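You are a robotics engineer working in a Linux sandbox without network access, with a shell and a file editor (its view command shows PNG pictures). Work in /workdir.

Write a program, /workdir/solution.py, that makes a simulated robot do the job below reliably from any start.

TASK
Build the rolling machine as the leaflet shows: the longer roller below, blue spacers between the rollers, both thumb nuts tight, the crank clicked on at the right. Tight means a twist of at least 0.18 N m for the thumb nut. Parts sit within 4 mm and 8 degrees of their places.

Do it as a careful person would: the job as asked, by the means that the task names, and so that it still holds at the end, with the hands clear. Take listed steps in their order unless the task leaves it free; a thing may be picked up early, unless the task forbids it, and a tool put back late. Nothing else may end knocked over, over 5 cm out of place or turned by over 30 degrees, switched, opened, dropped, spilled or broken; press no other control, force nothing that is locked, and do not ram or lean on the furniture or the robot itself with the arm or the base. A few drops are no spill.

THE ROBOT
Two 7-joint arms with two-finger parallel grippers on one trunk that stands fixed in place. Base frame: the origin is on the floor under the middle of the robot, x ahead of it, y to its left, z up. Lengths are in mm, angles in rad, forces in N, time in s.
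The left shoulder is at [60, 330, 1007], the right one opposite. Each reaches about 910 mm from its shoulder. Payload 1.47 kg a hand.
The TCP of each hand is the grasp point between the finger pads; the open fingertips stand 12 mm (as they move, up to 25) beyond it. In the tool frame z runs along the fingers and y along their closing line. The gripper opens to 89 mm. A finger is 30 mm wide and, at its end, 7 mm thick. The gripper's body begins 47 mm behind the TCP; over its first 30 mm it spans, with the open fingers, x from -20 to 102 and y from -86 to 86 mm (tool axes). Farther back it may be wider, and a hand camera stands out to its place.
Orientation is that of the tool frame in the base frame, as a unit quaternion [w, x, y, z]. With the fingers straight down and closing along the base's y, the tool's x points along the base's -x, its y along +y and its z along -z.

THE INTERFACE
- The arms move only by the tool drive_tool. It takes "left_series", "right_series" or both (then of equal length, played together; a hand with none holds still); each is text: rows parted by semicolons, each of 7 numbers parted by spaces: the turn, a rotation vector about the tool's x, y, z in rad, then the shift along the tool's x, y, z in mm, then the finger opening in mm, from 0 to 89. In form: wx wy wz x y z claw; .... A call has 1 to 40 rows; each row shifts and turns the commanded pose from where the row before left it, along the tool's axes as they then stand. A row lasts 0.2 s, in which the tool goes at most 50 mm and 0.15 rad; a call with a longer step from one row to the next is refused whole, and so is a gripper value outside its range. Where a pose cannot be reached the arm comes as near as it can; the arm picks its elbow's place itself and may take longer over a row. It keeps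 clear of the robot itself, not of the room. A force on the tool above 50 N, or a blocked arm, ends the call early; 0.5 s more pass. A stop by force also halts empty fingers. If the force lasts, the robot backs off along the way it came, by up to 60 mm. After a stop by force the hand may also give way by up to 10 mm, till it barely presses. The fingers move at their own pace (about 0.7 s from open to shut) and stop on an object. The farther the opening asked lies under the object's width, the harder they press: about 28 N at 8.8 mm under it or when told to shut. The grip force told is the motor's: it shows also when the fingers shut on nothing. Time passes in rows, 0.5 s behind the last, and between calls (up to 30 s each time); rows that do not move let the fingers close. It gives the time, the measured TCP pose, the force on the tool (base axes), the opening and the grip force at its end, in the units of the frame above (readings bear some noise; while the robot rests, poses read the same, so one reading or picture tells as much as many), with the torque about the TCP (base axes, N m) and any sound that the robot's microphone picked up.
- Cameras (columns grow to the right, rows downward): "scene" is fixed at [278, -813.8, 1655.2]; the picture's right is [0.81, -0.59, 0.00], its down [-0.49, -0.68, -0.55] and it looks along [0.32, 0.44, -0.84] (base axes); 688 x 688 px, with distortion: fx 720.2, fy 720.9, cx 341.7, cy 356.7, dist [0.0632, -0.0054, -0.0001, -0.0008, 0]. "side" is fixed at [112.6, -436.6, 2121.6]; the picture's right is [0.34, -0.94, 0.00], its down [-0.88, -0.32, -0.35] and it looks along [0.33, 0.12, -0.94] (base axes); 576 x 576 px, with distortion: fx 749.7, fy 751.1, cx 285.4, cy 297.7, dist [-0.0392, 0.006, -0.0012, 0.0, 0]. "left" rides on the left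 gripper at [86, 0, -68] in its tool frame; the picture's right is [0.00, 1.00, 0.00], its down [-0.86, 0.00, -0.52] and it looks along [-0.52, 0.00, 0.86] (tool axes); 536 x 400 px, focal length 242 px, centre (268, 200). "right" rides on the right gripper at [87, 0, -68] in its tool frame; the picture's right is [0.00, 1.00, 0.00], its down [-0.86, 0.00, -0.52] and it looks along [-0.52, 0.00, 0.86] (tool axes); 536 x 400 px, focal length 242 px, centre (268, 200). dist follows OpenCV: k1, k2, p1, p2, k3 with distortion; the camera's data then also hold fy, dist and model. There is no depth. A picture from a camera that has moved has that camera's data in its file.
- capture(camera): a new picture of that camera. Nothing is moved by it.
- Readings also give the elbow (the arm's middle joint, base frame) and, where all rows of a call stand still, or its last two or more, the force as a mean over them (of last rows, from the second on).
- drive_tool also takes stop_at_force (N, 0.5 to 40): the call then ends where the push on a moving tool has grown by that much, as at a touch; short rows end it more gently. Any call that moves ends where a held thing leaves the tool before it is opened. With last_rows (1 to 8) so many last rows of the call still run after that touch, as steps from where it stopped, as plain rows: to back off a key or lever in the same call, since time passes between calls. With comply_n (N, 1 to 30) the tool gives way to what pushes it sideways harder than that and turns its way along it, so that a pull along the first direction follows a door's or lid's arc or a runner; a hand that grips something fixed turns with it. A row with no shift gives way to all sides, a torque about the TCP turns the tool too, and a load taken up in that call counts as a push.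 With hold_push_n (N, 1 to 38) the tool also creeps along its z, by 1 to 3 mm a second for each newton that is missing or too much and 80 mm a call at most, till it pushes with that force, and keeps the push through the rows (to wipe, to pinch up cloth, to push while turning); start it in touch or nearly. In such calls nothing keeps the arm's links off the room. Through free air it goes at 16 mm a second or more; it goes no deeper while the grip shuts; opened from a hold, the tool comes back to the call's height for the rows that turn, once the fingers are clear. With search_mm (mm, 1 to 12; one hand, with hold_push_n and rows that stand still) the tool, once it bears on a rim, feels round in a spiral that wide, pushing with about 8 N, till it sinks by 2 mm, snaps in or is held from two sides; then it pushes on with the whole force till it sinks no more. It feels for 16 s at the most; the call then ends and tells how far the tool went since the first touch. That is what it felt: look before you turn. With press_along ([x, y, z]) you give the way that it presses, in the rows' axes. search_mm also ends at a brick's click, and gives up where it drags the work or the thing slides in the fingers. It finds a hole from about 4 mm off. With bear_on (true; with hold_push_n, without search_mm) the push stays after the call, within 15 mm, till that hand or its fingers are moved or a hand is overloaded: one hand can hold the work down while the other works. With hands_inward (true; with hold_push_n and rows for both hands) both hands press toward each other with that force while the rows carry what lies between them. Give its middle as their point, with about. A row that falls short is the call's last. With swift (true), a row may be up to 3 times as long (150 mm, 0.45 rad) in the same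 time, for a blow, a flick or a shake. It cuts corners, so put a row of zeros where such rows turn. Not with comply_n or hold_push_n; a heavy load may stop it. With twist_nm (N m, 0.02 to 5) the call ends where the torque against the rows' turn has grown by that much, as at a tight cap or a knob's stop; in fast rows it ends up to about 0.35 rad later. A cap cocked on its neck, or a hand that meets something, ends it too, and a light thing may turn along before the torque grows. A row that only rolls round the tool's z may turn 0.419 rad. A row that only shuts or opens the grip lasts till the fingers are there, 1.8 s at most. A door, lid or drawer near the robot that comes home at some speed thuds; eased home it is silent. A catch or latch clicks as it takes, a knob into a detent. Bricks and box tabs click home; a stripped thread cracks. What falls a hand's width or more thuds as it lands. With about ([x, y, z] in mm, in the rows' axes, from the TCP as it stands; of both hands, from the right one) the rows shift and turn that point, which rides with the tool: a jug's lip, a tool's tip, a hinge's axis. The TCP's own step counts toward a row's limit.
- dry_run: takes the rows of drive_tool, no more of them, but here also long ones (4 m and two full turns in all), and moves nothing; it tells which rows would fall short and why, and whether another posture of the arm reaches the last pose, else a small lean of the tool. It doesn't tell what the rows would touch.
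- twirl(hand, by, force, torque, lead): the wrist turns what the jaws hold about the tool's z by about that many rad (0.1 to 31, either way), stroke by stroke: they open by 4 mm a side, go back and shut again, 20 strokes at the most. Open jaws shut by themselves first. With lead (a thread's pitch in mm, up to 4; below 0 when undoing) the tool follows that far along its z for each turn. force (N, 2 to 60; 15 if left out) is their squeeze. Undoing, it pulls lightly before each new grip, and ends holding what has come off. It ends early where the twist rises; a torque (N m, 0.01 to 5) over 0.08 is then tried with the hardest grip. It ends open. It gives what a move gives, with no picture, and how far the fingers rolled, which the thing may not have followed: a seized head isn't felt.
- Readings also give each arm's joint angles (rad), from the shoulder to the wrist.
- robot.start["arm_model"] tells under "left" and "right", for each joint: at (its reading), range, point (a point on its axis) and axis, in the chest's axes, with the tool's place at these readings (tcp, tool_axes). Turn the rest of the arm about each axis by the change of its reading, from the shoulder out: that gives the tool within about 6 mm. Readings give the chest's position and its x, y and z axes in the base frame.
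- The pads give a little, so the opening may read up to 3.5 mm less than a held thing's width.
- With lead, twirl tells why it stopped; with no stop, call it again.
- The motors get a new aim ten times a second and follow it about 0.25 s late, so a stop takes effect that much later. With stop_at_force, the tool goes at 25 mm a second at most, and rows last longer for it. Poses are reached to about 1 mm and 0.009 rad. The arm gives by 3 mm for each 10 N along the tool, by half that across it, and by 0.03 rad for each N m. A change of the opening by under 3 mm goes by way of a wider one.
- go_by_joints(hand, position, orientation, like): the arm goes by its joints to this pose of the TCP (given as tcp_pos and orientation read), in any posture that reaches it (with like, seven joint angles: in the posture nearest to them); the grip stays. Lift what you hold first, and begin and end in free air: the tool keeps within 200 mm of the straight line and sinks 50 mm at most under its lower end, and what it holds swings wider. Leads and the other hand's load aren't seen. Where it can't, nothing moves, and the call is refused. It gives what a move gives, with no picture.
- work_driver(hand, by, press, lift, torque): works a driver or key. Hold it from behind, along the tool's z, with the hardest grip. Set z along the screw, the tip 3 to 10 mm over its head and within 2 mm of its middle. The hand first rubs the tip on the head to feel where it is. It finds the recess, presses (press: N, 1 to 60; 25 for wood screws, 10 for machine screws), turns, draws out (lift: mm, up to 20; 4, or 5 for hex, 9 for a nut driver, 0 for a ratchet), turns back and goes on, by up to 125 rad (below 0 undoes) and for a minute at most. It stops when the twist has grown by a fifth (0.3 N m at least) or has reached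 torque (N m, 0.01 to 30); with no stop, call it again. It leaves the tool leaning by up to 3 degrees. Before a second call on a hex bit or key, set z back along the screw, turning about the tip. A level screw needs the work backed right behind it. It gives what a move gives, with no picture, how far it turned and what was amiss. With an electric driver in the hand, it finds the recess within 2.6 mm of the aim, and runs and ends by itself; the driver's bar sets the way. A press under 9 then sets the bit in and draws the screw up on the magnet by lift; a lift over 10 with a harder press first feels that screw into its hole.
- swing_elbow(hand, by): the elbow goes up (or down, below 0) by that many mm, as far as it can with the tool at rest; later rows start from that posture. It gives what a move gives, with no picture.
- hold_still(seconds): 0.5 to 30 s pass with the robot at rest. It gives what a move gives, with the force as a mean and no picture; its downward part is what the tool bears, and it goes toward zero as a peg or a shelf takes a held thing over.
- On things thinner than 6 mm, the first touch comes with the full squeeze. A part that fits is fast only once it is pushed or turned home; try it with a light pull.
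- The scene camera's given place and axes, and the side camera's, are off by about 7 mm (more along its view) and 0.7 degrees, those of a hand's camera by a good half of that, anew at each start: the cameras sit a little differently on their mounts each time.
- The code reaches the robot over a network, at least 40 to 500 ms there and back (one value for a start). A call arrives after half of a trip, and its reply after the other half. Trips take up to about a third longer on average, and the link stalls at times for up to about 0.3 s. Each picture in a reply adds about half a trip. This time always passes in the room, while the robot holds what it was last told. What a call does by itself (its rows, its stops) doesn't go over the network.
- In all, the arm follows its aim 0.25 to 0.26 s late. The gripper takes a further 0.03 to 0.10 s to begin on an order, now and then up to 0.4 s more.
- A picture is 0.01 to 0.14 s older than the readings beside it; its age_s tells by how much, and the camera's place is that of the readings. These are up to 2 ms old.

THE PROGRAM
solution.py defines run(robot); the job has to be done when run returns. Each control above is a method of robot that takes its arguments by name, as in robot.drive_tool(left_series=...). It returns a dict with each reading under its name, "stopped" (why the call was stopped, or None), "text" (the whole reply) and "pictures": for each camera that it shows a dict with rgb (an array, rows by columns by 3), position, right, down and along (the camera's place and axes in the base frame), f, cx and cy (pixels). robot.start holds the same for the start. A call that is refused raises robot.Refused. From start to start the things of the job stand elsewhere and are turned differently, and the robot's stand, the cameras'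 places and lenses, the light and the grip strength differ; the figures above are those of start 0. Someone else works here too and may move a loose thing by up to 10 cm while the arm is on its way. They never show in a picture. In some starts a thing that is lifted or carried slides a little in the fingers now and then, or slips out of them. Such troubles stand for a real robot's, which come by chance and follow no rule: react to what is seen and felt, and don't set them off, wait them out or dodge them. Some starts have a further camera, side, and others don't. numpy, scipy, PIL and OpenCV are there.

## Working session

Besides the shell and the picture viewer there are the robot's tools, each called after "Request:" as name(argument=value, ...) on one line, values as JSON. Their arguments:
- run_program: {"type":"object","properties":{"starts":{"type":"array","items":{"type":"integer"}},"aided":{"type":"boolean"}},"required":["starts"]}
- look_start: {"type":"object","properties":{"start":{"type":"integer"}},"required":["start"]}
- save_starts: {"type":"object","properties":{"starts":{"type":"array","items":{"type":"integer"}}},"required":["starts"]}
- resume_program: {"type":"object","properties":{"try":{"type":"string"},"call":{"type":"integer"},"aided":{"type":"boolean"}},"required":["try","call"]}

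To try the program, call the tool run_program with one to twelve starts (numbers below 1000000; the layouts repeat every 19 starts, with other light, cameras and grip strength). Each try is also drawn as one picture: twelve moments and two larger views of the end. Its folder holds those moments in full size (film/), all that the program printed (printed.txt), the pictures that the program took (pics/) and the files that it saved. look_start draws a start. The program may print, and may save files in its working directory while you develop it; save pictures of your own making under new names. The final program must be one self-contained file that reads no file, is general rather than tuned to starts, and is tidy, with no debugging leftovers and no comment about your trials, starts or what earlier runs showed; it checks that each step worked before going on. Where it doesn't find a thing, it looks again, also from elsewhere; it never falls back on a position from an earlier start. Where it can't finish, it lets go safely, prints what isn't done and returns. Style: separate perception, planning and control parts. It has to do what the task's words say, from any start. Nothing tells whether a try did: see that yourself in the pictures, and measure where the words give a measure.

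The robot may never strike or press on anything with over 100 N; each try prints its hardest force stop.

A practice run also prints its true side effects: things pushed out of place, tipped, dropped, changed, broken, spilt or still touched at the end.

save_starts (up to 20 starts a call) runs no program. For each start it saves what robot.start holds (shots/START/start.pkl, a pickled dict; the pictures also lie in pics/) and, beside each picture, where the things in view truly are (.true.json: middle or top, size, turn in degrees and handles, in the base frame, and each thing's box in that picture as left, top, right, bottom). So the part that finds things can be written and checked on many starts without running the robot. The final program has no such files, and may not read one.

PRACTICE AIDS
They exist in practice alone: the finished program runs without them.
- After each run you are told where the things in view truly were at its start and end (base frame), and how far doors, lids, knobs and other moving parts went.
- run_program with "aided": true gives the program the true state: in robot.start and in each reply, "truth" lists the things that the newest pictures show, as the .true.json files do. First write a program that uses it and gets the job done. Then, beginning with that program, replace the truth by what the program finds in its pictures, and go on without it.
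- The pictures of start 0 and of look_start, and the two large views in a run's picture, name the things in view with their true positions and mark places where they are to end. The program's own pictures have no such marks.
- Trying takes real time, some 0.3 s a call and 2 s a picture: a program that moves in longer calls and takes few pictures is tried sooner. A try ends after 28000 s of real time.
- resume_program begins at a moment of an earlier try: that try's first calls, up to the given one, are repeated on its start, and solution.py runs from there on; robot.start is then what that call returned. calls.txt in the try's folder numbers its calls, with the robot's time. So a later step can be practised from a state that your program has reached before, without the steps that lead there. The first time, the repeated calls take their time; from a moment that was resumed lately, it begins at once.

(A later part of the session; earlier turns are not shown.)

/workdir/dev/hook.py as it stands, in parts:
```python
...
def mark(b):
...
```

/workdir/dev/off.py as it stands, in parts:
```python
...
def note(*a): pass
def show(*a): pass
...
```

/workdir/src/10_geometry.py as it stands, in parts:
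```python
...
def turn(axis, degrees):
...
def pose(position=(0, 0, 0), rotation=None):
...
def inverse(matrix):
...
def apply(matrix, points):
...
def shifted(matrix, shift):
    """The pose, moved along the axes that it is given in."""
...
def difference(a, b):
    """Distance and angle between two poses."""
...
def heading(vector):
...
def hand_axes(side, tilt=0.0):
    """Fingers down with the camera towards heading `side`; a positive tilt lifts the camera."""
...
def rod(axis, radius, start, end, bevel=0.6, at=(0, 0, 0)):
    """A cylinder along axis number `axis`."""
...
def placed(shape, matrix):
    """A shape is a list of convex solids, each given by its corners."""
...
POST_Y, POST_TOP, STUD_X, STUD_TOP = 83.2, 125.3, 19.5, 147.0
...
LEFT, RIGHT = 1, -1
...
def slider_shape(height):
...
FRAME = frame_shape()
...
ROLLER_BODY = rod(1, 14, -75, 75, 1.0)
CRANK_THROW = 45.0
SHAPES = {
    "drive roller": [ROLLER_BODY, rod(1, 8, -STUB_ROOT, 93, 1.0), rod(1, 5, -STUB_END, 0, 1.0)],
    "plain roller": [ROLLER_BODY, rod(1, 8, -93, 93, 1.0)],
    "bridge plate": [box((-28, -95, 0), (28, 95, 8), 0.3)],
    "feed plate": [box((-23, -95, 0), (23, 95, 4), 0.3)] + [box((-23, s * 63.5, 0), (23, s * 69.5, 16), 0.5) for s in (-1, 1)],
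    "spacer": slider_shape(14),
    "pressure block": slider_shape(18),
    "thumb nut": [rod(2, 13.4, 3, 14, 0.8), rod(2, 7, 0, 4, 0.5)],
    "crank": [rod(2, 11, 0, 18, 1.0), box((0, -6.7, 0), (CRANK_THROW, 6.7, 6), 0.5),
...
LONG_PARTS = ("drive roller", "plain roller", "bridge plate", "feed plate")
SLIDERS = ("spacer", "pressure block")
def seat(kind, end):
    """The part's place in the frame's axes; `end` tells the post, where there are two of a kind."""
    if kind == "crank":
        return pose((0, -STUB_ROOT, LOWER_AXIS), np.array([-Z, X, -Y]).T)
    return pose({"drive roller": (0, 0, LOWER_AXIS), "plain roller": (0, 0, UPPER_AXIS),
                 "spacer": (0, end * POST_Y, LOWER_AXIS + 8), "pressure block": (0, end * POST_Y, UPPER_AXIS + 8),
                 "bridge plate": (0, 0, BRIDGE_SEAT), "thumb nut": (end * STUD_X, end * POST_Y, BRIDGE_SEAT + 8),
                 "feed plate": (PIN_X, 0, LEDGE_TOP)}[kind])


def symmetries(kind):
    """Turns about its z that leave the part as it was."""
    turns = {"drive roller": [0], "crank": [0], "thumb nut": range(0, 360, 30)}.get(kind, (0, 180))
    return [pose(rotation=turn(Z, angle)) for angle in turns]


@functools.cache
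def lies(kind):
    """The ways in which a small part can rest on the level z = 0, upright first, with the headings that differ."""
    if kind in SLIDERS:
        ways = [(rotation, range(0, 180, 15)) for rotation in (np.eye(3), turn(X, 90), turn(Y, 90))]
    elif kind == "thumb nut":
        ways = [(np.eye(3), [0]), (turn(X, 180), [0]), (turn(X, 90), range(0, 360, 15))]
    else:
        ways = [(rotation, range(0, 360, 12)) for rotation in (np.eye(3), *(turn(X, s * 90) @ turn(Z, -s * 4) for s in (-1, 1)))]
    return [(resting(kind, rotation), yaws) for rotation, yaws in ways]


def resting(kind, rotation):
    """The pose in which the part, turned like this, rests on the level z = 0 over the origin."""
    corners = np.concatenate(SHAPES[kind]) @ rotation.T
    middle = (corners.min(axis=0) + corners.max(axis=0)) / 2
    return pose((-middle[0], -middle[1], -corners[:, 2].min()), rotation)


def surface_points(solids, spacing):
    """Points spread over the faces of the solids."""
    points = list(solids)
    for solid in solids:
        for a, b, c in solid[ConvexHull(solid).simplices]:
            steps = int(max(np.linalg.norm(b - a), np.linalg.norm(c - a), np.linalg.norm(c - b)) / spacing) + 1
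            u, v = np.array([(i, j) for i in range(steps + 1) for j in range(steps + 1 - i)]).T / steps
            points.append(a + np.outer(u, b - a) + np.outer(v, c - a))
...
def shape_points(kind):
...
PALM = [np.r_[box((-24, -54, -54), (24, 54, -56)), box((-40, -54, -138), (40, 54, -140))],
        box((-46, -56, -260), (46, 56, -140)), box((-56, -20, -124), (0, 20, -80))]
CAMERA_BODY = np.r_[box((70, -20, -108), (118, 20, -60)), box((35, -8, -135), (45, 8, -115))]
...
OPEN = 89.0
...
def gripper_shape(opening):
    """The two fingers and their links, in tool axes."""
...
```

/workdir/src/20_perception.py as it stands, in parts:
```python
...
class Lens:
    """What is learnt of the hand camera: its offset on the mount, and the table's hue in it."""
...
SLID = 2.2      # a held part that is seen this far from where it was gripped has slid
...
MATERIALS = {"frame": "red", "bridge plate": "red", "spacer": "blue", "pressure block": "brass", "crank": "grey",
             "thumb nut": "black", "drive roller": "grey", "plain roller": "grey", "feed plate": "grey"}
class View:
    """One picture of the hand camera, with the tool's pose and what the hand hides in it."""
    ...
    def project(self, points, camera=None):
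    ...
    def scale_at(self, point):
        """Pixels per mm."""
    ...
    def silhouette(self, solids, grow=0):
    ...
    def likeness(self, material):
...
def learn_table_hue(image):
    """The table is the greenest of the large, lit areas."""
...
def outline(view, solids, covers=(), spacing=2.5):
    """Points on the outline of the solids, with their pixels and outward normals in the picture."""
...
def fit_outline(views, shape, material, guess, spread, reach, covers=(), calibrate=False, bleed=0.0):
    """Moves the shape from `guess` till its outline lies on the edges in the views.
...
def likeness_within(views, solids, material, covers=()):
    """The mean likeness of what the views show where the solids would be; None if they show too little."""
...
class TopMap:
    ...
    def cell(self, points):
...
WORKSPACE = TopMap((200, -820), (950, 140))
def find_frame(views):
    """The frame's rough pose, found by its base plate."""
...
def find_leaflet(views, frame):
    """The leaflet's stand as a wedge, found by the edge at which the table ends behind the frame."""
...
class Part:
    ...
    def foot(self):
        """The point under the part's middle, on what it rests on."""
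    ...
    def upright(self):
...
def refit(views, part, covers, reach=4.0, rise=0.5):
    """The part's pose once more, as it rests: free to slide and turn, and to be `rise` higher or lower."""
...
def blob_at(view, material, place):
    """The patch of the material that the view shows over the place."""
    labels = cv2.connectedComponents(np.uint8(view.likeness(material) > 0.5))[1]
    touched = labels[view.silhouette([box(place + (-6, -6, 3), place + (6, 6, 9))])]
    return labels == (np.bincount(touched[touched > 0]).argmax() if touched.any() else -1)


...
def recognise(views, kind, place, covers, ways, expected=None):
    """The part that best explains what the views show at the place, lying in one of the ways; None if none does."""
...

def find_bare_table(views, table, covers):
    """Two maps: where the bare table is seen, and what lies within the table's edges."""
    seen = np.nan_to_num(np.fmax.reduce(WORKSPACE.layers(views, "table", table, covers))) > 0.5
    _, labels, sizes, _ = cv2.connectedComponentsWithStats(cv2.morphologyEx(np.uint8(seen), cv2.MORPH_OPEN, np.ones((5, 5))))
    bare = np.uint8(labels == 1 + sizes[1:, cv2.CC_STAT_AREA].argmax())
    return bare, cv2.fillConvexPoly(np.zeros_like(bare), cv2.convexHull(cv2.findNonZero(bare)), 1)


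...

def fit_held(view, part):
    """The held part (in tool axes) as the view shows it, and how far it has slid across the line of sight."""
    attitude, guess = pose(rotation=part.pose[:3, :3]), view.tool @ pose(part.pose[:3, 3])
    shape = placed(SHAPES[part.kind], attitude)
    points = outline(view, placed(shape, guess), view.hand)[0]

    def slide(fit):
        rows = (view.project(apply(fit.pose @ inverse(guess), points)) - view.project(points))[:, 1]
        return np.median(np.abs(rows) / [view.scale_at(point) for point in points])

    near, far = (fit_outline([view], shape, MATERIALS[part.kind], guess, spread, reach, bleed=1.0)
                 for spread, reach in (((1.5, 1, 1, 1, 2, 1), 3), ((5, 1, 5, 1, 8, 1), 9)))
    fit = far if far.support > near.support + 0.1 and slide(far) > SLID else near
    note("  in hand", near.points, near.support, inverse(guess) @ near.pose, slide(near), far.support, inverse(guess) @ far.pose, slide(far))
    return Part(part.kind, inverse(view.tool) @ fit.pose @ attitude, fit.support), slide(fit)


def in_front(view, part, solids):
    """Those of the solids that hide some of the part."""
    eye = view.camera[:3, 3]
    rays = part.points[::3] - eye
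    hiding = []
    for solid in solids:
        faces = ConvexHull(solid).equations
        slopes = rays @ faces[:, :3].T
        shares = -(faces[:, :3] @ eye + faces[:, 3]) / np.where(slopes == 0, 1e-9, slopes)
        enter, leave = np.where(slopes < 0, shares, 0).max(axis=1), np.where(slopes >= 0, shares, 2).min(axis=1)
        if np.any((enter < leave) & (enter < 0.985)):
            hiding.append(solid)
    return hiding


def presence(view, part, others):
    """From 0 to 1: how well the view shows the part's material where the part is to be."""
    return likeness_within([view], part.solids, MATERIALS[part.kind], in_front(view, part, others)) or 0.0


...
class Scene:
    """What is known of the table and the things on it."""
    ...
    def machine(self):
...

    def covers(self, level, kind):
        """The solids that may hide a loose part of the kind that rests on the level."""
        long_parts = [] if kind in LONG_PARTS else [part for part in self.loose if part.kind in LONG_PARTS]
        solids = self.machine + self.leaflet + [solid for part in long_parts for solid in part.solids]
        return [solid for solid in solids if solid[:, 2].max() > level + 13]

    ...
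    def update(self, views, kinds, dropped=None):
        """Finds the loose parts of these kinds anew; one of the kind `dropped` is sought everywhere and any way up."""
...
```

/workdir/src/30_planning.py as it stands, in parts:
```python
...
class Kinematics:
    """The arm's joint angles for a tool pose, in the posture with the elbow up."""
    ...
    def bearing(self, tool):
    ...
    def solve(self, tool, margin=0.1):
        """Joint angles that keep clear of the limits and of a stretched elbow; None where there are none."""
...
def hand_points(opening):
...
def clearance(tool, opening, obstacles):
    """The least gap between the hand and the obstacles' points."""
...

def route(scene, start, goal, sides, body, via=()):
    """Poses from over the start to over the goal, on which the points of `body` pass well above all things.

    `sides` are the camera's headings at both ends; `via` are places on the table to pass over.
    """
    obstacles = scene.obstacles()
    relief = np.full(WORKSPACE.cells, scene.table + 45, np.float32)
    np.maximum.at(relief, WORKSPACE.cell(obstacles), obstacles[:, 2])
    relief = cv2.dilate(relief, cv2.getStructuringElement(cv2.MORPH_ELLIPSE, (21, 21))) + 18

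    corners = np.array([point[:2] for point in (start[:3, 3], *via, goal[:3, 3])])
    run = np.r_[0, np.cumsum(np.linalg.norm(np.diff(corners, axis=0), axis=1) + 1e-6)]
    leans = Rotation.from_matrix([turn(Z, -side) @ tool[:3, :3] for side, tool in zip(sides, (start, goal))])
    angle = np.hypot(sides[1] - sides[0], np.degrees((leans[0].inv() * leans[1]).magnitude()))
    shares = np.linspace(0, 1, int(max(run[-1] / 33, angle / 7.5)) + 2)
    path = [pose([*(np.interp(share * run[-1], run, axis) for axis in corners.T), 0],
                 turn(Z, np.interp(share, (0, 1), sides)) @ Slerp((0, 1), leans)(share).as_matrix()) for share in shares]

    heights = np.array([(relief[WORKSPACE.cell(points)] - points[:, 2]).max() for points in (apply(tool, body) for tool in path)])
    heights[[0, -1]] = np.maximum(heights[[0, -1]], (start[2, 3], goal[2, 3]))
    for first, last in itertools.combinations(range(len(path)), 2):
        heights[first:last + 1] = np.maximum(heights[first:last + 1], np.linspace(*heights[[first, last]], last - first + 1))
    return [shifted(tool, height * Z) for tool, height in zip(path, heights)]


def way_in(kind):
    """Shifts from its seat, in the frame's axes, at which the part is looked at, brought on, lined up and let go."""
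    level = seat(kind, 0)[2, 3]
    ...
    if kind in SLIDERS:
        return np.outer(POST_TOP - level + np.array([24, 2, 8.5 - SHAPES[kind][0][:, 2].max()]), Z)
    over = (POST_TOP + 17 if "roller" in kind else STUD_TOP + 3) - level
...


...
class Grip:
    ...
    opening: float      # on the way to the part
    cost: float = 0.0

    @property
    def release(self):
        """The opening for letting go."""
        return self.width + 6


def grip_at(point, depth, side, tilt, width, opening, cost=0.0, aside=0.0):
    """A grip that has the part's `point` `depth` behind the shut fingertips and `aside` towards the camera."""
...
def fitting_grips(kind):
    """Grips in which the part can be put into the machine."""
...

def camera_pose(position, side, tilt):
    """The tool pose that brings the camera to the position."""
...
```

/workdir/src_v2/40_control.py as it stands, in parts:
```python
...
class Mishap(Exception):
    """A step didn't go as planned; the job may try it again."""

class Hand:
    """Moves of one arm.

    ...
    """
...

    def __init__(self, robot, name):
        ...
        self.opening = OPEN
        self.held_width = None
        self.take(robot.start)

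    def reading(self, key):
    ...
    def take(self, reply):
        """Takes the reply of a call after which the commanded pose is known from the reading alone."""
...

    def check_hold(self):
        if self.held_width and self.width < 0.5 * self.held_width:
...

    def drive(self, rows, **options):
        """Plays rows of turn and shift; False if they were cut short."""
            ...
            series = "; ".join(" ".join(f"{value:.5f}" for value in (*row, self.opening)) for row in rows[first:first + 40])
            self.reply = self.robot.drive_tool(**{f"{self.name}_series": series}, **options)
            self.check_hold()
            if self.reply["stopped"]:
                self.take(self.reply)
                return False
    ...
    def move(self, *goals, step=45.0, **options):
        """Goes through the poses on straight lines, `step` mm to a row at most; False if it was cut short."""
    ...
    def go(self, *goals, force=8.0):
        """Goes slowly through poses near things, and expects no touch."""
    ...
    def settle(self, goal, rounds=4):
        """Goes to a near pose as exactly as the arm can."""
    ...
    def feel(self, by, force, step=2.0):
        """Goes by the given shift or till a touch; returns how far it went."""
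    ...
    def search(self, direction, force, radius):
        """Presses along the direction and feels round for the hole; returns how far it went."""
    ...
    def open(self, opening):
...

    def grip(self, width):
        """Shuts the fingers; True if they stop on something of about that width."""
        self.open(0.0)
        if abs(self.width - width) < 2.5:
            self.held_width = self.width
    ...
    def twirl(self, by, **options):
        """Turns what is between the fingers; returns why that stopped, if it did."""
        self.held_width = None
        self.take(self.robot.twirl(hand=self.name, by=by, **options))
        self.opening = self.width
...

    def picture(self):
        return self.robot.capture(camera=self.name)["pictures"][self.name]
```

```bash
cd /workdir && python3 - <<'EOF'
p='src/30_planning.py'; s=open(p).read()
s=s.replace('''def route(scene, start, goal, sides, body, via=()):
    """Poses from over the start to over the goal, on which the points of `body` pass well above all things.

    `sides` are the camera's headings at both ends; `via` are places on the table to pass over.
    """''','''def route(scene, start, goal, sides, body, via=(), low=False):
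    """Poses from over the start to over the goal, on which the points of `body` pass well above all things.

    `sides` are the camera's headings at both ends; `via` are places on the table to pass over.
    A `low` route climbs only where it has to.
    """''')
s=s.replace('''    for first, last in itertools.combinations(range(len(path)), 2):
        heights[first:last + 1] = np.maximum(heights[first:last + 1], np.linspace(*heights[[first, last]], last - first + 1))
''','''    steps = np.arange(len(path))
    if low:
        heights = (heights - 22 * np.abs(steps[:, None] - steps)).max(axis=1)
    else:
        for first, last in itertools.combinations(steps, 2):
            heights = np.maximum(heights, np.interp(steps, (first, last), heights[[first, last]], left=0, right=0))
''')
s=s.replace('''def way_in(kind):''','''GRIP_DEPTHS = {"spacer": 8, "pressure block": 11, "thumb nut": 11}


def way_in(kind):''')
s=s.replace("np.array([24, 2, 8.5 - SHAPES[kind][0][:, 2].max()])","np.array([24, 2, GRIP_DEPTHS[kind] + 1 - HEIGHTS[kind]])")
s=s.replace('''    cost: float = 0.0

    @property
    def release(self):
        """The opening for letting go."""
        return self.width + 6
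''','''    cost: float = 0.0
    slack: float = 2.5  # by how much the width may be off

    @property
    def release(self):
        """The opening for letting go."""
        return self.width + 6
''')
a=s.index('''    if kind == "thumb nut":
        return [grip_at((0, 0, 14), 11'''); b=s.index('def camera_pose(')
s=s[:a]+'''    if kind == "crank":
        return [grip_at((0, 0, 12.5), 6, 0, 45, 22, 40, aside=-7)]
    width, sides = (14, (0, 180)) if kind in SLIDERS else (27.5, range(0, 360, 30))
    return [grip_at((0, 0, HEIGHTS[kind]), GRIP_DEPTHS[kind], side, 0, width, width + 16) for side in sides]


def holds(kind):
    """Where a small part can be pinched, as (point, closing line, width, cost)."""
    across = [turn(Z, angle) @ X for angle in range(0, 180, 30)]
    if kind == "crank":
        return [hold for line in across for hold in (((0, 0, 9), line, 22, 0), ((CRANK_THROW, 0, 28), line, 16, 1.5))]
    if kind == "thumb nut":
        return [((0, 0, 8.5), line, 27.5, 0) for line in across] + [((0, 0, 7), Z, 14, 1)]
    return [((0, 0, HEIGHTS[kind] / 2), line, width, 0) for line, width in ((X, 24), (Y, 14), (Z, HEIGHTS[kind]))]


def carrying_grips(part, tilts=(0, 15, -15, 30, 45)):
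    """Grips that will do for laying a small part somewhere else, with the fingers just clear of what it rests on."""
    grips = []
    for (point, line, width, cost), side, tilt in itertools.product(holds(part.kind), (90, -90), tilts):
        point, line = apply(part.pose, point), part.pose[:3, :3] @ line
        if abs(line[2]) < 0.2:
            aside, lean = -tilt / 5, np.radians(abs(tilt))
            depth = min((point[2] - part.foot[2] - 2 - (15.5 - abs(aside)) * np.sin(lean)) / np.cos(lean), 7)
            tool = grip_at(point, depth, heading(line) + side, tilt, width, 0, aside=aside).tool
            grips.append(Grip(inverse(part.pose) @ tool, width, width + 16, cost + abs(tilt - tilts[0]) / 15, slack=7))
    return [grip for grip in grips if clearance(grip.tool, grip.opening, shape_points(part.kind)) > 3]


def tipped(part, grip, angle):
    """The part's rotation once the hand has swung it by the angle about the closing line."""
    return turn((part.pose @ grip.tool)[:3, 1], -angle) @ part.pose[:3, :3]


def toppled(part, grip):
    """The part's rotation once it has been tipped onto its next face; a slider is the same either way up."""
    rotation = tipped(part, grip, 90)
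    return rotation @ turn(X, 180) if part.kind in SLIDERS and rotation[2, 2] < -0.9 else rotation


def onward_grips(part):
    """Grips for fitting an upright part, or for tipping another one nearer to upright."""
    if part.upright:
        return fitting_grips(part.kind)
    return [grip for grip in carrying_grips(part, (55, 45)) if toppled(part, grip)[2, 2] > part.pose[2, 2] + 0.5]


def near(points, place, radius):
    return points[np.linalg.norm(points[:, :2] - place[:2], axis=1) < radius]


@dataclass
class Plan:
    part: Part
    grip: Grip
    target: np.ndarray      # where the part is let go: its seat in the frame's axes, or a place in the base frame
    rest: Part = None       # how it lies afterwards, if it is only laid somewhere else


LOOK_HEIGHTS = (70, 30)
SPOTS = [(x, y, 0) for y in (-250, -290, -210, -330) for x in (-20, -70, 30, -120)]
SWING = 75


class Planner:
    """Plans what to do with one loose part, among all the other things."""

    def __init__(self, kinematics, scene, part):
        self.kinematics, self.scene, self.part = kinematics, scene, part
        self.obstacles = scene.obstacles(part)

    def cost(self, tool, grip, level):
        """How awkward it is to come down into the tool pose over the level; infinite where it can't be done."""
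        fingers, body = (np.concatenate(placed(shape, tool))[:, 2].min() - level
                         for shape in (gripper_shape(grip.width), [*PALM, CAMERA_BODY]))
        if fingers < 0 or body < 8:
            return np.inf
        tools = [shifted(tool, height * Z) for height in (0, 15, *LOOK_HEIGHTS)]
        gap = min(clearance(each, grip.opening, near(self.obstacles, tool[:3, 3], 300)) for each in tools)
        if gap < 1.5:
            return np.inf
        postures = [self.kinematics.solve(each) for each in (tool, tools[2])]
        if any(angles is None for angles in postures):
            return np.inf
        failures = sum(max(difference(tool, failed)) < 12 for failed in self.scene.failed)
        return grip.cost + 0.3 * abs(postures[0][6]) + 0.5 * abs(postures[0][4]) + (12 - min(gap, 12)) / 4 + 5 * failures

    def ranked(self, part, grips):
        """Those of the grips in which the part can be taken, as (cost, grip), the best first."""
        level = min(part.foot[2], self.scene.table + 8) if part.kind in LONG_PARTS else part.foot[2]
        options = [(self.cost(part.pose @ grip.tool, grip, level), grip) for grip in grips]
        return sorted((option for option in options if np.isfinite(option[0])), key=lambda option: option[0])

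    def fitting(self, end):
        """The best way to take the part straight to its seat; None if there is none."""
        part, frame, kinematics = self.part, self.scene.frame, self.kinematics
        options = []
        for cost, grip in self.ranked(part, fitting_grips(part.kind) if part.upright else []):
            for symmetry in symmetries(part.kind):
                target = seat(part.kind, end) @ symmetry
                tools = [frame @ shifted(target, shift) @ grip.tool for shift in way_in(part.kind)]
                roll = abs(np.radians(kinematics.bearing(tools[-1]) - kinematics.side(tools[-1])))
                if roll < 2.6:
                    options.append((cost + roll, tools, Plan(part, grip, target)))
        obstacles = near(self.obstacles, frame[:3, 3], 300)
        for _, tools, plan in sorted(options, key=lambda option: option[0]):
            if all(kinematics.solve(tool) is not None and clearance(tool, plan.grip.release, obstacles) > 0 for tool in tools):
                return plan
        return None

    def laying(self, grip, swing, spot):
        """A way to lay the part on the spot, swung over by `swing`, and what that and taking it again cost."""
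        part, table = self.part, self.scene.table
        rest = Part(part.kind, spot @ resting(part.kind, toppled(part, grip) if swing else part.pose[:3, :3]))
        if any(len(near(self.obstacles, solid.mean(axis=0), 35)) for solid in rest.solids):
            return np.inf, None
        place = spot @ resting(part.kind, tipped(part, grip, swing))
        fingers = np.concatenate(placed(gripper_shape(grip.width), place @ grip.tool))[:, 2].min()
        place = shifted(place, max(table + 0.5 - fingers, 0) * Z)
        cost = self.cost(place @ grip.tool, grip, table)
        onward = self.ranked(rest, onward_grips(rest)[:4]) if np.isfinite(cost) else []
        return (cost + onward[0][0], Plan(part, grip, place, rest)) if onward else (np.inf, None)

    def moving(self):
        """The best way to lay a small part on a bare spot, nearer to upright if it can be; None if there is none."""
        part, scene = self.part, self.scene
        if part.kind in LONG_PARTS:
            return None
        spots = apply(scene.frame, SPOTS)
        ways = [(carrying_grips(part), 0)] if part.upright else [(onward_grips(part), SWING), (carrying_grips(part), 0)]
        for grips, swing in ways:
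            takings = self.ranked(part, grips)[:4]
            for spot in spots[scene.room[WORKSPACE.cell(spots)] > 60]:
                options = [(first + cost, plan) for first, grip in takings for yaw in range(0, 360, 30)
                           for cost, plan in [self.laying(grip, swing, pose(spot, turn(Z, yaw)))] if plan]
                if options:
                    return min(options, key=lambda option: option[0])[1]
        return None


'''+s[b:]
open(p,'w').write(s)

p='src/10_geometry.py'; s=open(p).read()
s=s.replace('''CRANK_THROW = 45.0
''','''CRANK_THROW = 45.0
HEIGHTS = {"spacer": 14, "pressure block": 18, "thumb nut": 14}
''').replace('slider_shape(14)','slider_shape(HEIGHTS["spacer"])').replace('slider_shape(18)','slider_shape(HEIGHTS["pressure block"])').replace('rod(2, 13.4, 3, 14, 0.8)','rod(2, 13.4, 3, HEIGHTS["thumb nut"], 0.8)')
open(p,'w').write(s)

p='src/40_control.py'; s=open(p).read()
s=s.replace('''class Hand:''','''class Impasse(Exception):
    """The job can't go on."""


class Hand:''')
s=s.replace('''        self.held_width = None
        self.take(robot.start)''','''        self.held_width = None
        self.sounds = ""
        self.take(robot.start)''')
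a=s.index('    def check_hold('); b=s.index('    def drive(')
s=s[:a]+'''    def call(self, control, **arguments):
        """Works one of the robot's controls and checks that nothing was lost; returns why it stopped, if it did."""
        try:
            self.reply = control(**arguments)
        except self.robot.Refused as refusal:
            self.take(self.reply)
            raise Mishap("the arm refused a move") from refusal
        self.sounds += str(self.reply.get("heard") or "")
        stopped = self.reply["stopped"] or ""
        if self.held_width and (self.width < 0.5 * self.held_width or "left the tool" in stopped):
            self.held_width = None
            self.take(self.reply)
            raise Mishap("it slipped out of the fingers")
        return stopped

'''+s[b:]
s=s.replace('''            self.reply = self.robot.drive_tool(**{f"{self.name}_series": series}, **options)
            self.check_hold()
            if self.reply["stopped"]:
''','''            if self.call(self.robot.drive_tool, **{f"{self.name}_series": series}, **options):
''')
s=s.replace('''    def grip(self, width):
        """Shuts the fingers; True if they stop on something of about that width."""
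        self.open(0.0)
        if abs(self.width - width) < 2.5:''','''    def grip(self, width, slack=2.5):
        """Shuts the fingers; True if they stop on something of about that width."""
        self.open(0.0)
        if abs(self.width - width) < slack:''')
a=s.index("        self.take(self.robot.twirl("); b=s.index('    def picture(')
s=s[:a]+'''        stopped = self.call(self.robot.twirl, hand=self.name, by=by, **options)
        self.take(self.reply)
        self.opening = self.width
        return stopped

    def swing(self, goal, angles):
        """Goes by the joints, into the posture nearest to the angles."""
        x, y, z, w = Rotation.from_matrix(goal[:3, :3]).as_quat().tolist()
        self.call(self.robot.go_by_joints, hand=self.name, position=goal[:3, 3].tolist(), orientation=[w, x, y, z],
                  like=angles.tolist())
        self.take(self.reply)

'''+s[b:]
open(p,'w').write(s)

p='src/20_perception.py'; s=open(p).read()
s=s.replace('''    labels = cv2.connectedComponents(np.uint8(view.likeness(material) > 0.5))[1]
''','''    labels = cv2.connectedComponents(np.uint8((view.likeness(material) > 0.5) & ~view.silhouette(view.hand, 1)))[1]
''')
s=s.replace('''def find_bare_table(''','''def look_closely(views, part, covers):
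    """The part as close views show it, where it was expected; None if it isn't there."""
    if part.kind in LONG_PARTS:
        seen = refit(views, part, covers)
    else:
        seen = recognise(views, part.kind, part.foot, covers, lies(part.kind), part)
    filled = seen and likeness_within(views[-1:], seen.solids, MATERIALS[part.kind], covers)
    note("  seen", part.kind, *((seen.support, filled, inverse(part.pose) @ seen.pose) if seen else ()))
    return seen if filled and filled > 0.5 and seen.support > 0.22 else None


def find_bare_table(''')
a=s.index('def fit_held('); b=s.index('def in_front(')
s=s[:a]+'''def fit_held(view, part):
    """The held part (in tool axes) as the view shows it, and whether it has slid on the pads."""
    attitude, guess = pose(rotation=part.pose[:3, :3]), view.tool @ pose(part.pose[:3, 3])
    shape = placed(SHAPES[part.kind], attitude)
    points = outline(view, placed(shape, guess), view.hand)[0]

    def slide(fit):
        """How far it has moved across the line of sight; one view tells little along that line."""
        rows = (view.project(apply(fit.pose @ inverse(guess), points)) - view.project(points))[:, 1]
        return np.median(np.abs(rows) / [view.scale_at(point) for point in points])

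    near, far = (fit_outline([view], shape, MATERIALS[part.kind], guess, spread, reach, bleed=1.0)
                 for spread, reach in (((1.5, 1, 1, 1, 2, 1), 3), ((5, 1, 5, 1, 8, 1), 9)))
    fit = far if far.support > near.support + (0.1 if slide(far) > SLID else 0.3) else near
    note("  in hand", near.points, near.support, inverse(guess) @ near.pose, slide(near), far.support, inverse(guess) @ far.pose, slide(far))
    return inverse(view.tool) @ fit.pose @ attitude, fit is far or slide(fit) > SLID or fit.support < 0.3


'''+s[b:]
s=s.replace('''def presence(view, part, others):
    """From 0 to 1: how well the view shows the part's material where the part is to be."""
    return likeness_within([view], part.solids, MATERIALS[part.kind], in_front(view, part, others)) or 0.0
''','''def presence(view, part, others):
    """From 0 to 1: how well the view shows the part's material where the part is to be; None if that is hidden."""
    return likeness_within([view], part.solids, MATERIALS[part.kind], in_front(view, part, others))
''')
open(p,'w').write(s)
EOF
cat > src/50_job.py <<'EOF'
# =============================================================================
# The job
# =============================================================================
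STEPS = (("drive roller", 0), ("spacer", LEFT), ("spacer", RIGHT), ("plain roller", 0),
         ("pressure block", LEFT), ("pressure block", RIGHT), ("bridge plate", 0),
         ("thumb nut", LEFT), ("thumb nut", RIGHT), ("feed plate", 0), ("crank", 0))
NUT_TORQUE, NUT_PITCH = 0.27, 1.5
ATTEMPTS = 8

# Viewpoints: the camera's place from the frame's foot, and the hand's side and tilt.
ROUND_THE_FRAME = (((0, 40, 280), 90, 10), ((60, 0, 270), 0, 0), ((-30, 0, 280), 0, 30), ((0, -20, 280), -90, 25),
                   ((0, -170, 240), -90, -15), ((-130, -70, 240), -150, -15))
OVER_THE_TABLE = (((-60, -340, 310), -90, 25), ((10, -230, 300), 0, 30), ((-90, -230, 300), 0, 5), ((-90, 0, 300), 0, 5),
                  ((-70, 215, 290), 0, 5), ((10, 215, 290), 0, 25), ((80, 0, 320), 0, 20))


def name_of(kind, end):
    return {LEFT: "left ", RIGHT: "right ", 0: ""}[end] + kind


class Builder:
    def __init__(self, robot):
        self.robot = robot
        self.hand = Hand(robot, "right")
        self.kinematics = Kinematics(robot.start, "right")
        self.lens = Lens()
        self.scene = None
        self.plan = None        # the plan last followed
        self.held = None        # the part in the hand, posed in tool axes
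        self.home = None        # the tool's pose with that part in its seat
        self.way_out = []       # tool poses that lead away from the things, the next one last
        self.done = []

    # ---- getting about and looking
    def travel(self, goal, via=()):
        hand = self.hand
        body = hand_points(round(hand.width if self.held else hand.opening))
        if self.held:
            body = np.r_[body, self.held.points]
        sides = self.kinematics.side(hand.pose, hand.angles[6]), self.kinematics.side(goal)
        path = route(self.scene, hand.pose, goal, sides, body, via, low=self.held and self.held.kind not in LONG_PARTS)
        if difference(hand.pose, path[0])[0] > 3:
            hand.go(path[0])
        if not hand.move(*path[1:]):
            raise Mishap("the arm was stopped on its way")
        distance, angle = difference(hand.pose, path[-1])
        angles = self.kinematics.solve(path[-1], 0.03)
        if angles is not None and (distance > 8 or angle > 4 or np.abs(angles - hand.angles)[3:].max() > 1.6):
            high = pose((*(self.scene.frame[:2, 3] + (-100, -100)), self.scene.table + 330), hand.pose[:3, :3])
            hand.go(shifted(hand.pose, 40 * Z))
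            hand.move(high)
            hand.swing(pose(high[:3, 3], goal[:3, :3]), angles)
            hand.move(*route(self.scene, hand.pose, goal, (sides[1], sides[1]), body))
        if difference(path[-1], goal)[0] > 3:
            hand.go(goal)

    def look(self):
        return View(self.hand.picture(), self.hand.pose, self.hand.width, self.lens)

    def look_from(self, viewpoints, aside=0):
        views = []
        for offset, side, tilt in viewpoints:
            self.hand.opening = OPEN
            self.travel(camera_pose(self.scene.frame[:3, 3] + offset + aside, side, tilt))
            views.append(self.look())
        return views

    def look_at_post(self, end):
        """A view of the post's outside, between the open fingers."""
        self.hand.opening = OPEN
        self.travel(self.scene.frame @ pose((0, end * 135, 160), hand_axes(end * 90)))
        return self.look()

    def look_for_frame(self):
        """Views from high over the table, as many as it takes to find the frame in them."""
        first, *others = (camera_pose((x, y, 1120), 0, 30) for x, y in ((540, -440), (560, -120), (460, -280), (660, -280)))
        self.hand.swing(first, self.kinematics.solve(first))
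        picture = self.hand.picture()
        self.lens.table_hue = learn_table_hue(picture["rgb"])
        views = [View(picture, self.hand.pose, self.hand.width, self.lens)]
        for viewpoint in others:
            self.hand.move(viewpoint)
            views.append(self.look())
            fit = find_frame(views)
            note("rough frame", fit.pose, fit.support)
            if fit.support > 0.15:
                self.scene = Scene(fit.pose)
                return views
        raise Impasse("the frame isn't found")

    def measure_frame(self):
        """Finds the frame's exact pose and the hand camera's offset together; returns the views taken for that."""
        for aside in ((0, 0, 0), (-20, 15, 10)):
            views = self.look_from(ROUND_THE_FRAME, np.array(aside))
            for reach in (15, 3):
                fit = fit_outline(views, FRAME, "red", self.scene.frame, (20, 20, 10, 0, 0, 5), reach, calibrate=True)
                self.scene.frame = fit.pose
            note("frame", fit.pose, fit.support, self.lens.mount)
            if fit.support > 0.4:
                return views
        raise Impasse("the frame can't be measured")

    def set_up(self):
        """Parks the left hand, and finds the frame, the leaflet and all parts."""
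        left = Hand(self.robot, "left")
        left.move(pose((330, 300, 1120), left.pose[:3, :3]))
        views = self.look_for_frame()
        close = self.measure_frame()
        views += self.look_from(OVER_THE_TABLE)
        self.scene.leaflet = [find_leaflet(views + close, self.scene.frame)]
        self.scene.update(views + close[:2], SHAPES)
        note("parts", [(p.kind, p.pose, p.support) for p in self.scene.loose])

    def survey(self, kind, attempt):
        """Looks again for the parts that are still to be built in, and from more places while one of the kind is missing."""
        wanted = [step[0] for step in STEPS[len(self.done):]]
        aside = attempt % 4 * np.array([-8, (-1) ** attempt * 15, 5])
        views = []
        for viewpoints, shift in ((OVER_THE_TABLE, aside), (ROUND_THE_FRAME, aside), (OVER_THE_TABLE, aside + (50, -45, 0))):
            views += self.look_from(viewpoints, shift)
            self.scene.update(views, set(wanted), kind)
            note("survey", [(p.kind, p.pose, p.support) for p in self.scene.loose if p.kind == kind])
            if len(self.scene.loose_of(kind)) >= wanted.count(kind):
                break
        if not self.scene.loose_of(kind):
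            raise Impasse(f"no {kind} is found")

    # ---- taking and laying down
    def choose(self, kind, end):
        """A plan for the best seen part of the kind that can be taken."""
        for part in self.scene.loose_of(kind):
            planner = Planner(self.kinematics, self.scene, part)
            plan = planner.fitting(end) or planner.moving()
            if plan:
                note("  plan", part.pose, part.pose @ plan.grip.tool, plan.grip.width, *((plan.target, plan.rest.pose) if plan.rest else ()))
                return plan
        raise Mishap("none is known that can be taken")

    def approach(self, part, grip):
        """Comes down over the part with two looks at it; False if they don't show it as it was planned for."""
        hand, views, planned = self.hand, [], part.pose
        hand.opening = grip.opening
        self.travel(shifted(part.pose @ grip.tool, LOOK_HEIGHTS[0] * Z))
        self.way_out = [hand.aim]
        for height in LOOK_HEIGHTS:
            if views:
                hand.go(shifted(part.pose @ grip.tool, height * Z))
            views.append(self.look())
            seen = look_closely(views, part, self.scene.covers(part.foot[2], part.kind))
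            show(views[-1], (seen or part).solids)
            if seen is None:
                self.scene.loose.remove(part)
                return False
            part.pose = seen.pose
            distance, angle = difference(planned, seen.pose)
            if distance > 12 or angle > 20:
                return False
        return True

    def pick(self, part, grip):
        """Takes and lifts the part; False if it isn't found as it was planned for."""
        hand = self.hand
        try:
            if not self.approach(part, grip):
                self.back_out()
                return False
            tool = part.pose @ grip.tool
            hand.settle(shifted(tool, 24 * Z), 2)
            hand.go(shifted(tool, Z), force=5)
            hand.settle(tool, 2)
            if not hand.grip(grip.width, grip.slack):
                raise Mishap("the fingers missed it")
        except Mishap:
            self.scene.failed.append(part.pose @ grip.tool)
            raise
        self.scene.loose.remove(part)
        self.held = Part(part.kind, inverse(hand.pose) @ part.pose)
        note("  gripped", hand.width, self.held.pose @ grip.tool)
        hand.go(shifted(hand.aim, 25 * Z), force=12)
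        self.way_out = []
        return True

    def let_go(self):
        if self.hand.opening == 0:
            self.hand.open(max(self.plan.grip.release, self.hand.width + 6))
        self.held = None

    def back_out(self):
        while self.way_out:
            self.hand.go(self.way_out.pop(), force=15)

    def lay_down(self, place, rest):
        """Sets the held part down at the place by feel; it is then expected to lie as `rest`."""
        hold, over = self.held.pose, shifted(place, 25 * Z)
        self.travel(over @ inverse(hold))
        self.way_out = [shifted(self.hand.aim, 15 * Z)]
        if self.held.kind in LONG_PARTS:
            hold = fit_held(self.look(), self.held)[0]
        self.hand.settle(over @ inverse(hold), 2)
        went = self.hand.feel(-33 * Z, 4)
        note("  laid", went)
        self.let_go()
        self.scene.loose.insert(0, rest)
        self.back_out()

    def fetch(self, kind, end):
        """Takes a part of the kind in a grip for fitting it, after laying it out for that if need be."""
        for _ in range(ATTEMPTS):
            plan = self.plan = self.choose(kind, end)
            if self.pick(plan.part, plan.grip):
                if plan.rest is None:
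                    self.home = self.scene.frame @ plan.target @ plan.grip.tool
                    return
                self.lay_down(plan.target, plan.rest)
        raise Mishap("it doesn't lie so that it can be taken")

    # ---- fitting
    def line_up(self, target, via):
        """Holds the part right before its seat, by a look at both; returns the shift that is left to go."""
        scene, kind = self.scene, self.held.kind
        shifts = way_in(kind)
        if self.way_out:
            self.back_out()
        else:
            self.travel(scene.frame @ shifted(target, shifts[0]) @ inverse(self.held.pose), via)
        view = self.look()
        hold, slid = fit_held(view, self.held)
        load = placed(SHAPES[kind], view.tool @ hold)
        fit = fit_outline([view], FRAME, "red", scene.frame, (1.5, 1.5, 0.5, 0, 0, 0.1), 3, load + scene.machine[len(FRAME):])
        note("  frame", fit.support, fit.points, inverse(scene.frame) @ fit.pose)
        show(view, load, placed(FRAME, fit.pose))
        if slid and kind not in LONG_PARTS:
            raise Mishap("it has slid in the fingers")
        tools = [fit.pose @ shifted(target, shift) @ inverse(hold) for shift in shifts]
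        self.home, self.way_out = tools[-1], tools[:1]
        for tool in tools[1:-2]:
            self.hand.go(tool)
            self.way_out.append(tool)
        self.hand.settle(tools[-2])
        self.way_out.append(tools[-2])
        note("  above", inverse(tools[-2]) @ self.hand.pose)
        return tools[-1][:3, 3] - tools[-2][:3, 3]

    def push_in(self, way):
        """Pushes a roller or plate along the way, feeling round if it is stopped; True if it gets to the end."""
        length = np.linalg.norm(way)
        needed = length - (2 if "roller" in self.held.kind else 3)
        went = self.hand.feel(way * (length + 2) / length, 10)
        note("  pushed", went, "of", length)
        if went < needed:
            went += self.hand.search(way / length, 10, 3)
            note("  searched", went, "of", length)
        return went > needed

    def drop_in(self, way):
        """Starts a spacer or block in its slot; True if it then slides on down when let go."""
        grip = self.plan.grip
        went = self.hand.feel(way, 6, 1)
        note("  pushed", went, "of", np.linalg.norm(way))
        if went < np.linalg.norm(way) - 1.5:
            return False
        self.hand.open(grip.release)
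        return not self.hand.grip(grip.width)

    def screw_on(self, way):
        """Sets the nut on the stud and tightens it; False if the stud isn't found."""
        went = self.hand.feel(way * 0.6, 4, 1)
        note("  pushed", went)
        if went < 5.5:
            went += self.hand.search(-Z, 6, 3)
            note("  searched", went)
        if went < 5.5:
            return False
        self.tighten()
        return True

    def tighten(self):
        """Turns the nut till the torque is there, with the nut down on the bridge."""
        hand, self.held = self.hand, None
        for _ in range(5):
            stopped = hand.twirl(31, lead=NUT_PITCH, torque=NUT_TORQUE)
            if stopped:
                break
        note("  tight at", hand.pose[2, 3] - self.home[2, 3])
        if "torque asked for" not in stopped or hand.pose[2, 3] > self.home[2, 3] + 5:
            raise Mishap("it doesn't get tight")

    def click_on(self, way):
        """Starts the crank on the stub and presses it home; False if it isn't fast then."""
        went = self.hand.feel(way, 8, 1)
        note("  pushed", went, "of", np.linalg.norm(way))
        if went < 8:
            went += self.hand.search(self.scene.frame[:3, 1], 10, 3)
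            note("  searched", went)
        return went > 8 and self.press_home()

    def press_home(self):
        """Presses the crank till it clicks; True if it then stands a light pull."""
        hand, grip, inward = self.hand, self.plan.grip, self.scene.frame[:3, 1]
        for beyond in (14, 22):
            left = (self.home - hand.pose)[:3, 3] @ inward
            hand.feel((left + beyond) * inward, 34, 1)
            note("  pressed to", (self.home - hand.pose)[:3, 3] @ inward, hand.sounds)
            hand.feel(-3 * inward, 30)
            if "snap" in hand.sounds:
                break
        hand.open(grip.release)
        hand.grip(grip.width)
        hand.feel(-10 * inward, 4, 1)
        note("  pulled to", (self.home - hand.pose)[:3, 3] @ inward)
        return (self.home - hand.pose)[:3, 3] @ inward < 5

    def fit(self, kind, end):
        """Fetches a part and puts it in; where it meets an edge, it is offered a little to either side."""
        self.fetch(kind, end)
        fasten = {"spacer": self.drop_in, "pressure block": self.drop_in, "thumb nut": self.screw_on,
                  "crank": self.click_on}.get(kind, self.push_in)
        via = apply(self.scene.frame, [(-115, -POST_Y - 30, 0), (-115, POST_Y - 30, 0)]) if end == LEFT else ()
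        for offset in (0, 0, 1.5, -1.5, 3, -3):
            self.hand.sounds = ""
            if fasten(self.line_up(shifted(self.plan.target, offset * X), via)):
                return
        raise Mishap("it doesn't go in")

    def fasten_again(self, kind):
        """Takes hold of a nut or the crank that sits in its place after a mishap, and makes it fast."""
        hand, grip = self.hand, self.plan.grip
        if kind == "thumb nut":
            hand.opening = 0
            self.travel(shifted(self.home, 40 * Z))
            self.way_out = [hand.aim]
            hand.feel(-32 * Z, 3, 1)
            top = hand.pose
            hand.go(shifted(top, 6 * Z))
            hand.open(grip.opening)
            hand.go(shifted(top, -GRIP_DEPTHS[kind] * Z))
            self.tighten()
        elif kind == "crank":
            outward = -self.scene.frame[:3, 1]
            hand.opening = grip.opening
            self.travel(shifted(self.home, 35 * outward))
            self.way_out = [hand.aim]
            hand.go(shifted(self.home, 4 * outward))
            if not (hand.grip(grip.width) and self.press_home()):
                raise Mishap("it doesn't click on")

    # ---- checking and starting over
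    def seen_in_seat(self, view, kind, end):
        """Whether the view shows the part in its seat, or a nut on its way there; None if that is hidden."""
        others = self.scene.machine
        lifts = (0, 5, 10) if kind == "thumb nut" else (0,)
        values = [presence(view, Part(kind, self.scene.frame @ shifted(seat(kind, end), lift * Z)), others) for lift in lifts]
        note("  presence", kind, end, values)
        show(view, Part(kind, self.scene.frame @ seat(kind, end)).solids)
        return None if None in values else max(values) > 0.6

    def sits(self, kind, end):
        """Whether looks from the side show the part in its seat."""
        posts = (LEFT, RIGHT) if kind == "feed plate" else (end or RIGHT,)
        return all(self.seen_in_seat(self.look_at_post(post), kind, end) for post in posts)

    def get_clear(self):
        """Gets the hand away from the things, and lays what it still holds back where it lay."""
        if self.held is None or self.hand.held_width is None:
            self.let_go()
        self.back_out()
        if self.held:
            self.lay_down(self.plan.part.pose, self.plan.part)

    def install(self, kind, end):
        """Does one step of the leaflet and checks it; after a mishap it takes stock and tries again."""
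        self.home = None
        for attempt in range(ATTEMPTS):
            try:
                self.get_clear()
                if self.home is not None and self.sits(kind, end):
                    self.fasten_again(kind)
                else:
                    if attempt:
                        self.survey(kind, attempt)
                    self.fit(kind, end)
                self.let_go()
                self.back_out()
                if self.sits(kind, end):
                    return
                raise Mishap("it isn't seen in its place")
            except Mishap as mishap:
                print(f"The {name_of(kind, end)}: {mishap}.")
                note("MISHAP", kind, end, mishap)
        raise Impasse(f"the {name_of(kind, end)} can't be fitted")

    def build(self):
        if self.scene is None:
            self.set_up()
        for kind, end in STEPS[len(self.done):]:
            mark(self)
            note("STEP", (kind, end))
            self.install(kind, end)
            self.scene.built.append(Part(kind, self.scene.frame @ seat(kind, end)))
            self.done.append((kind, end))

    def withdraw(self):
        if self.scene:
            self.get_clear()
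            self.travel(pose(self.scene.frame[:3, 3] + (-120, -200, 260), hand_axes(0)))


def run(robot):
    builder = Builder(robot)
    for action in (builder.build, builder.withdraw):
        try:
            action()
        except (Mishap, Impasse) as trouble:
            print(f"Stopped: {trouble}.")
    missing = [name_of(*step) for step in STEPS if step not in builder.done]
    print(f"Not done: {', '.join(missing)}." if missing else "The machine is built.")
EOF
python3 - <<'EOF'
p='/workdir/src/20_perception.py'; s=open(p).read()
s=s.replace('''    def covers(self, level, kind):''','''    def loose_of(self, kind):
        return [part for part in self.loose if part.kind == kind]

    def covers(self, level, kind):''')
open(p,'w').write(s)
EOF
cat /tmp/a.txt /tmp/b.txt
```

```text
011_start10 110 [('thumb', [-51, 486, 8], 0.26), ('crank', [-51, 509, 8], 0.26)]
011_start11 85 [('thumb', [34, 117, 8], 0.3), ('crank', [-51, 13, 0], 0.17)]
011_start12 80 []
011_start13 81 []
011_start14 78 []
011_start15 89 []
011_start16 108 []
011_start17 99 []
011_start18 77 []
011_start7 81 []
011_start8 73 []
011_start9 94 []
```

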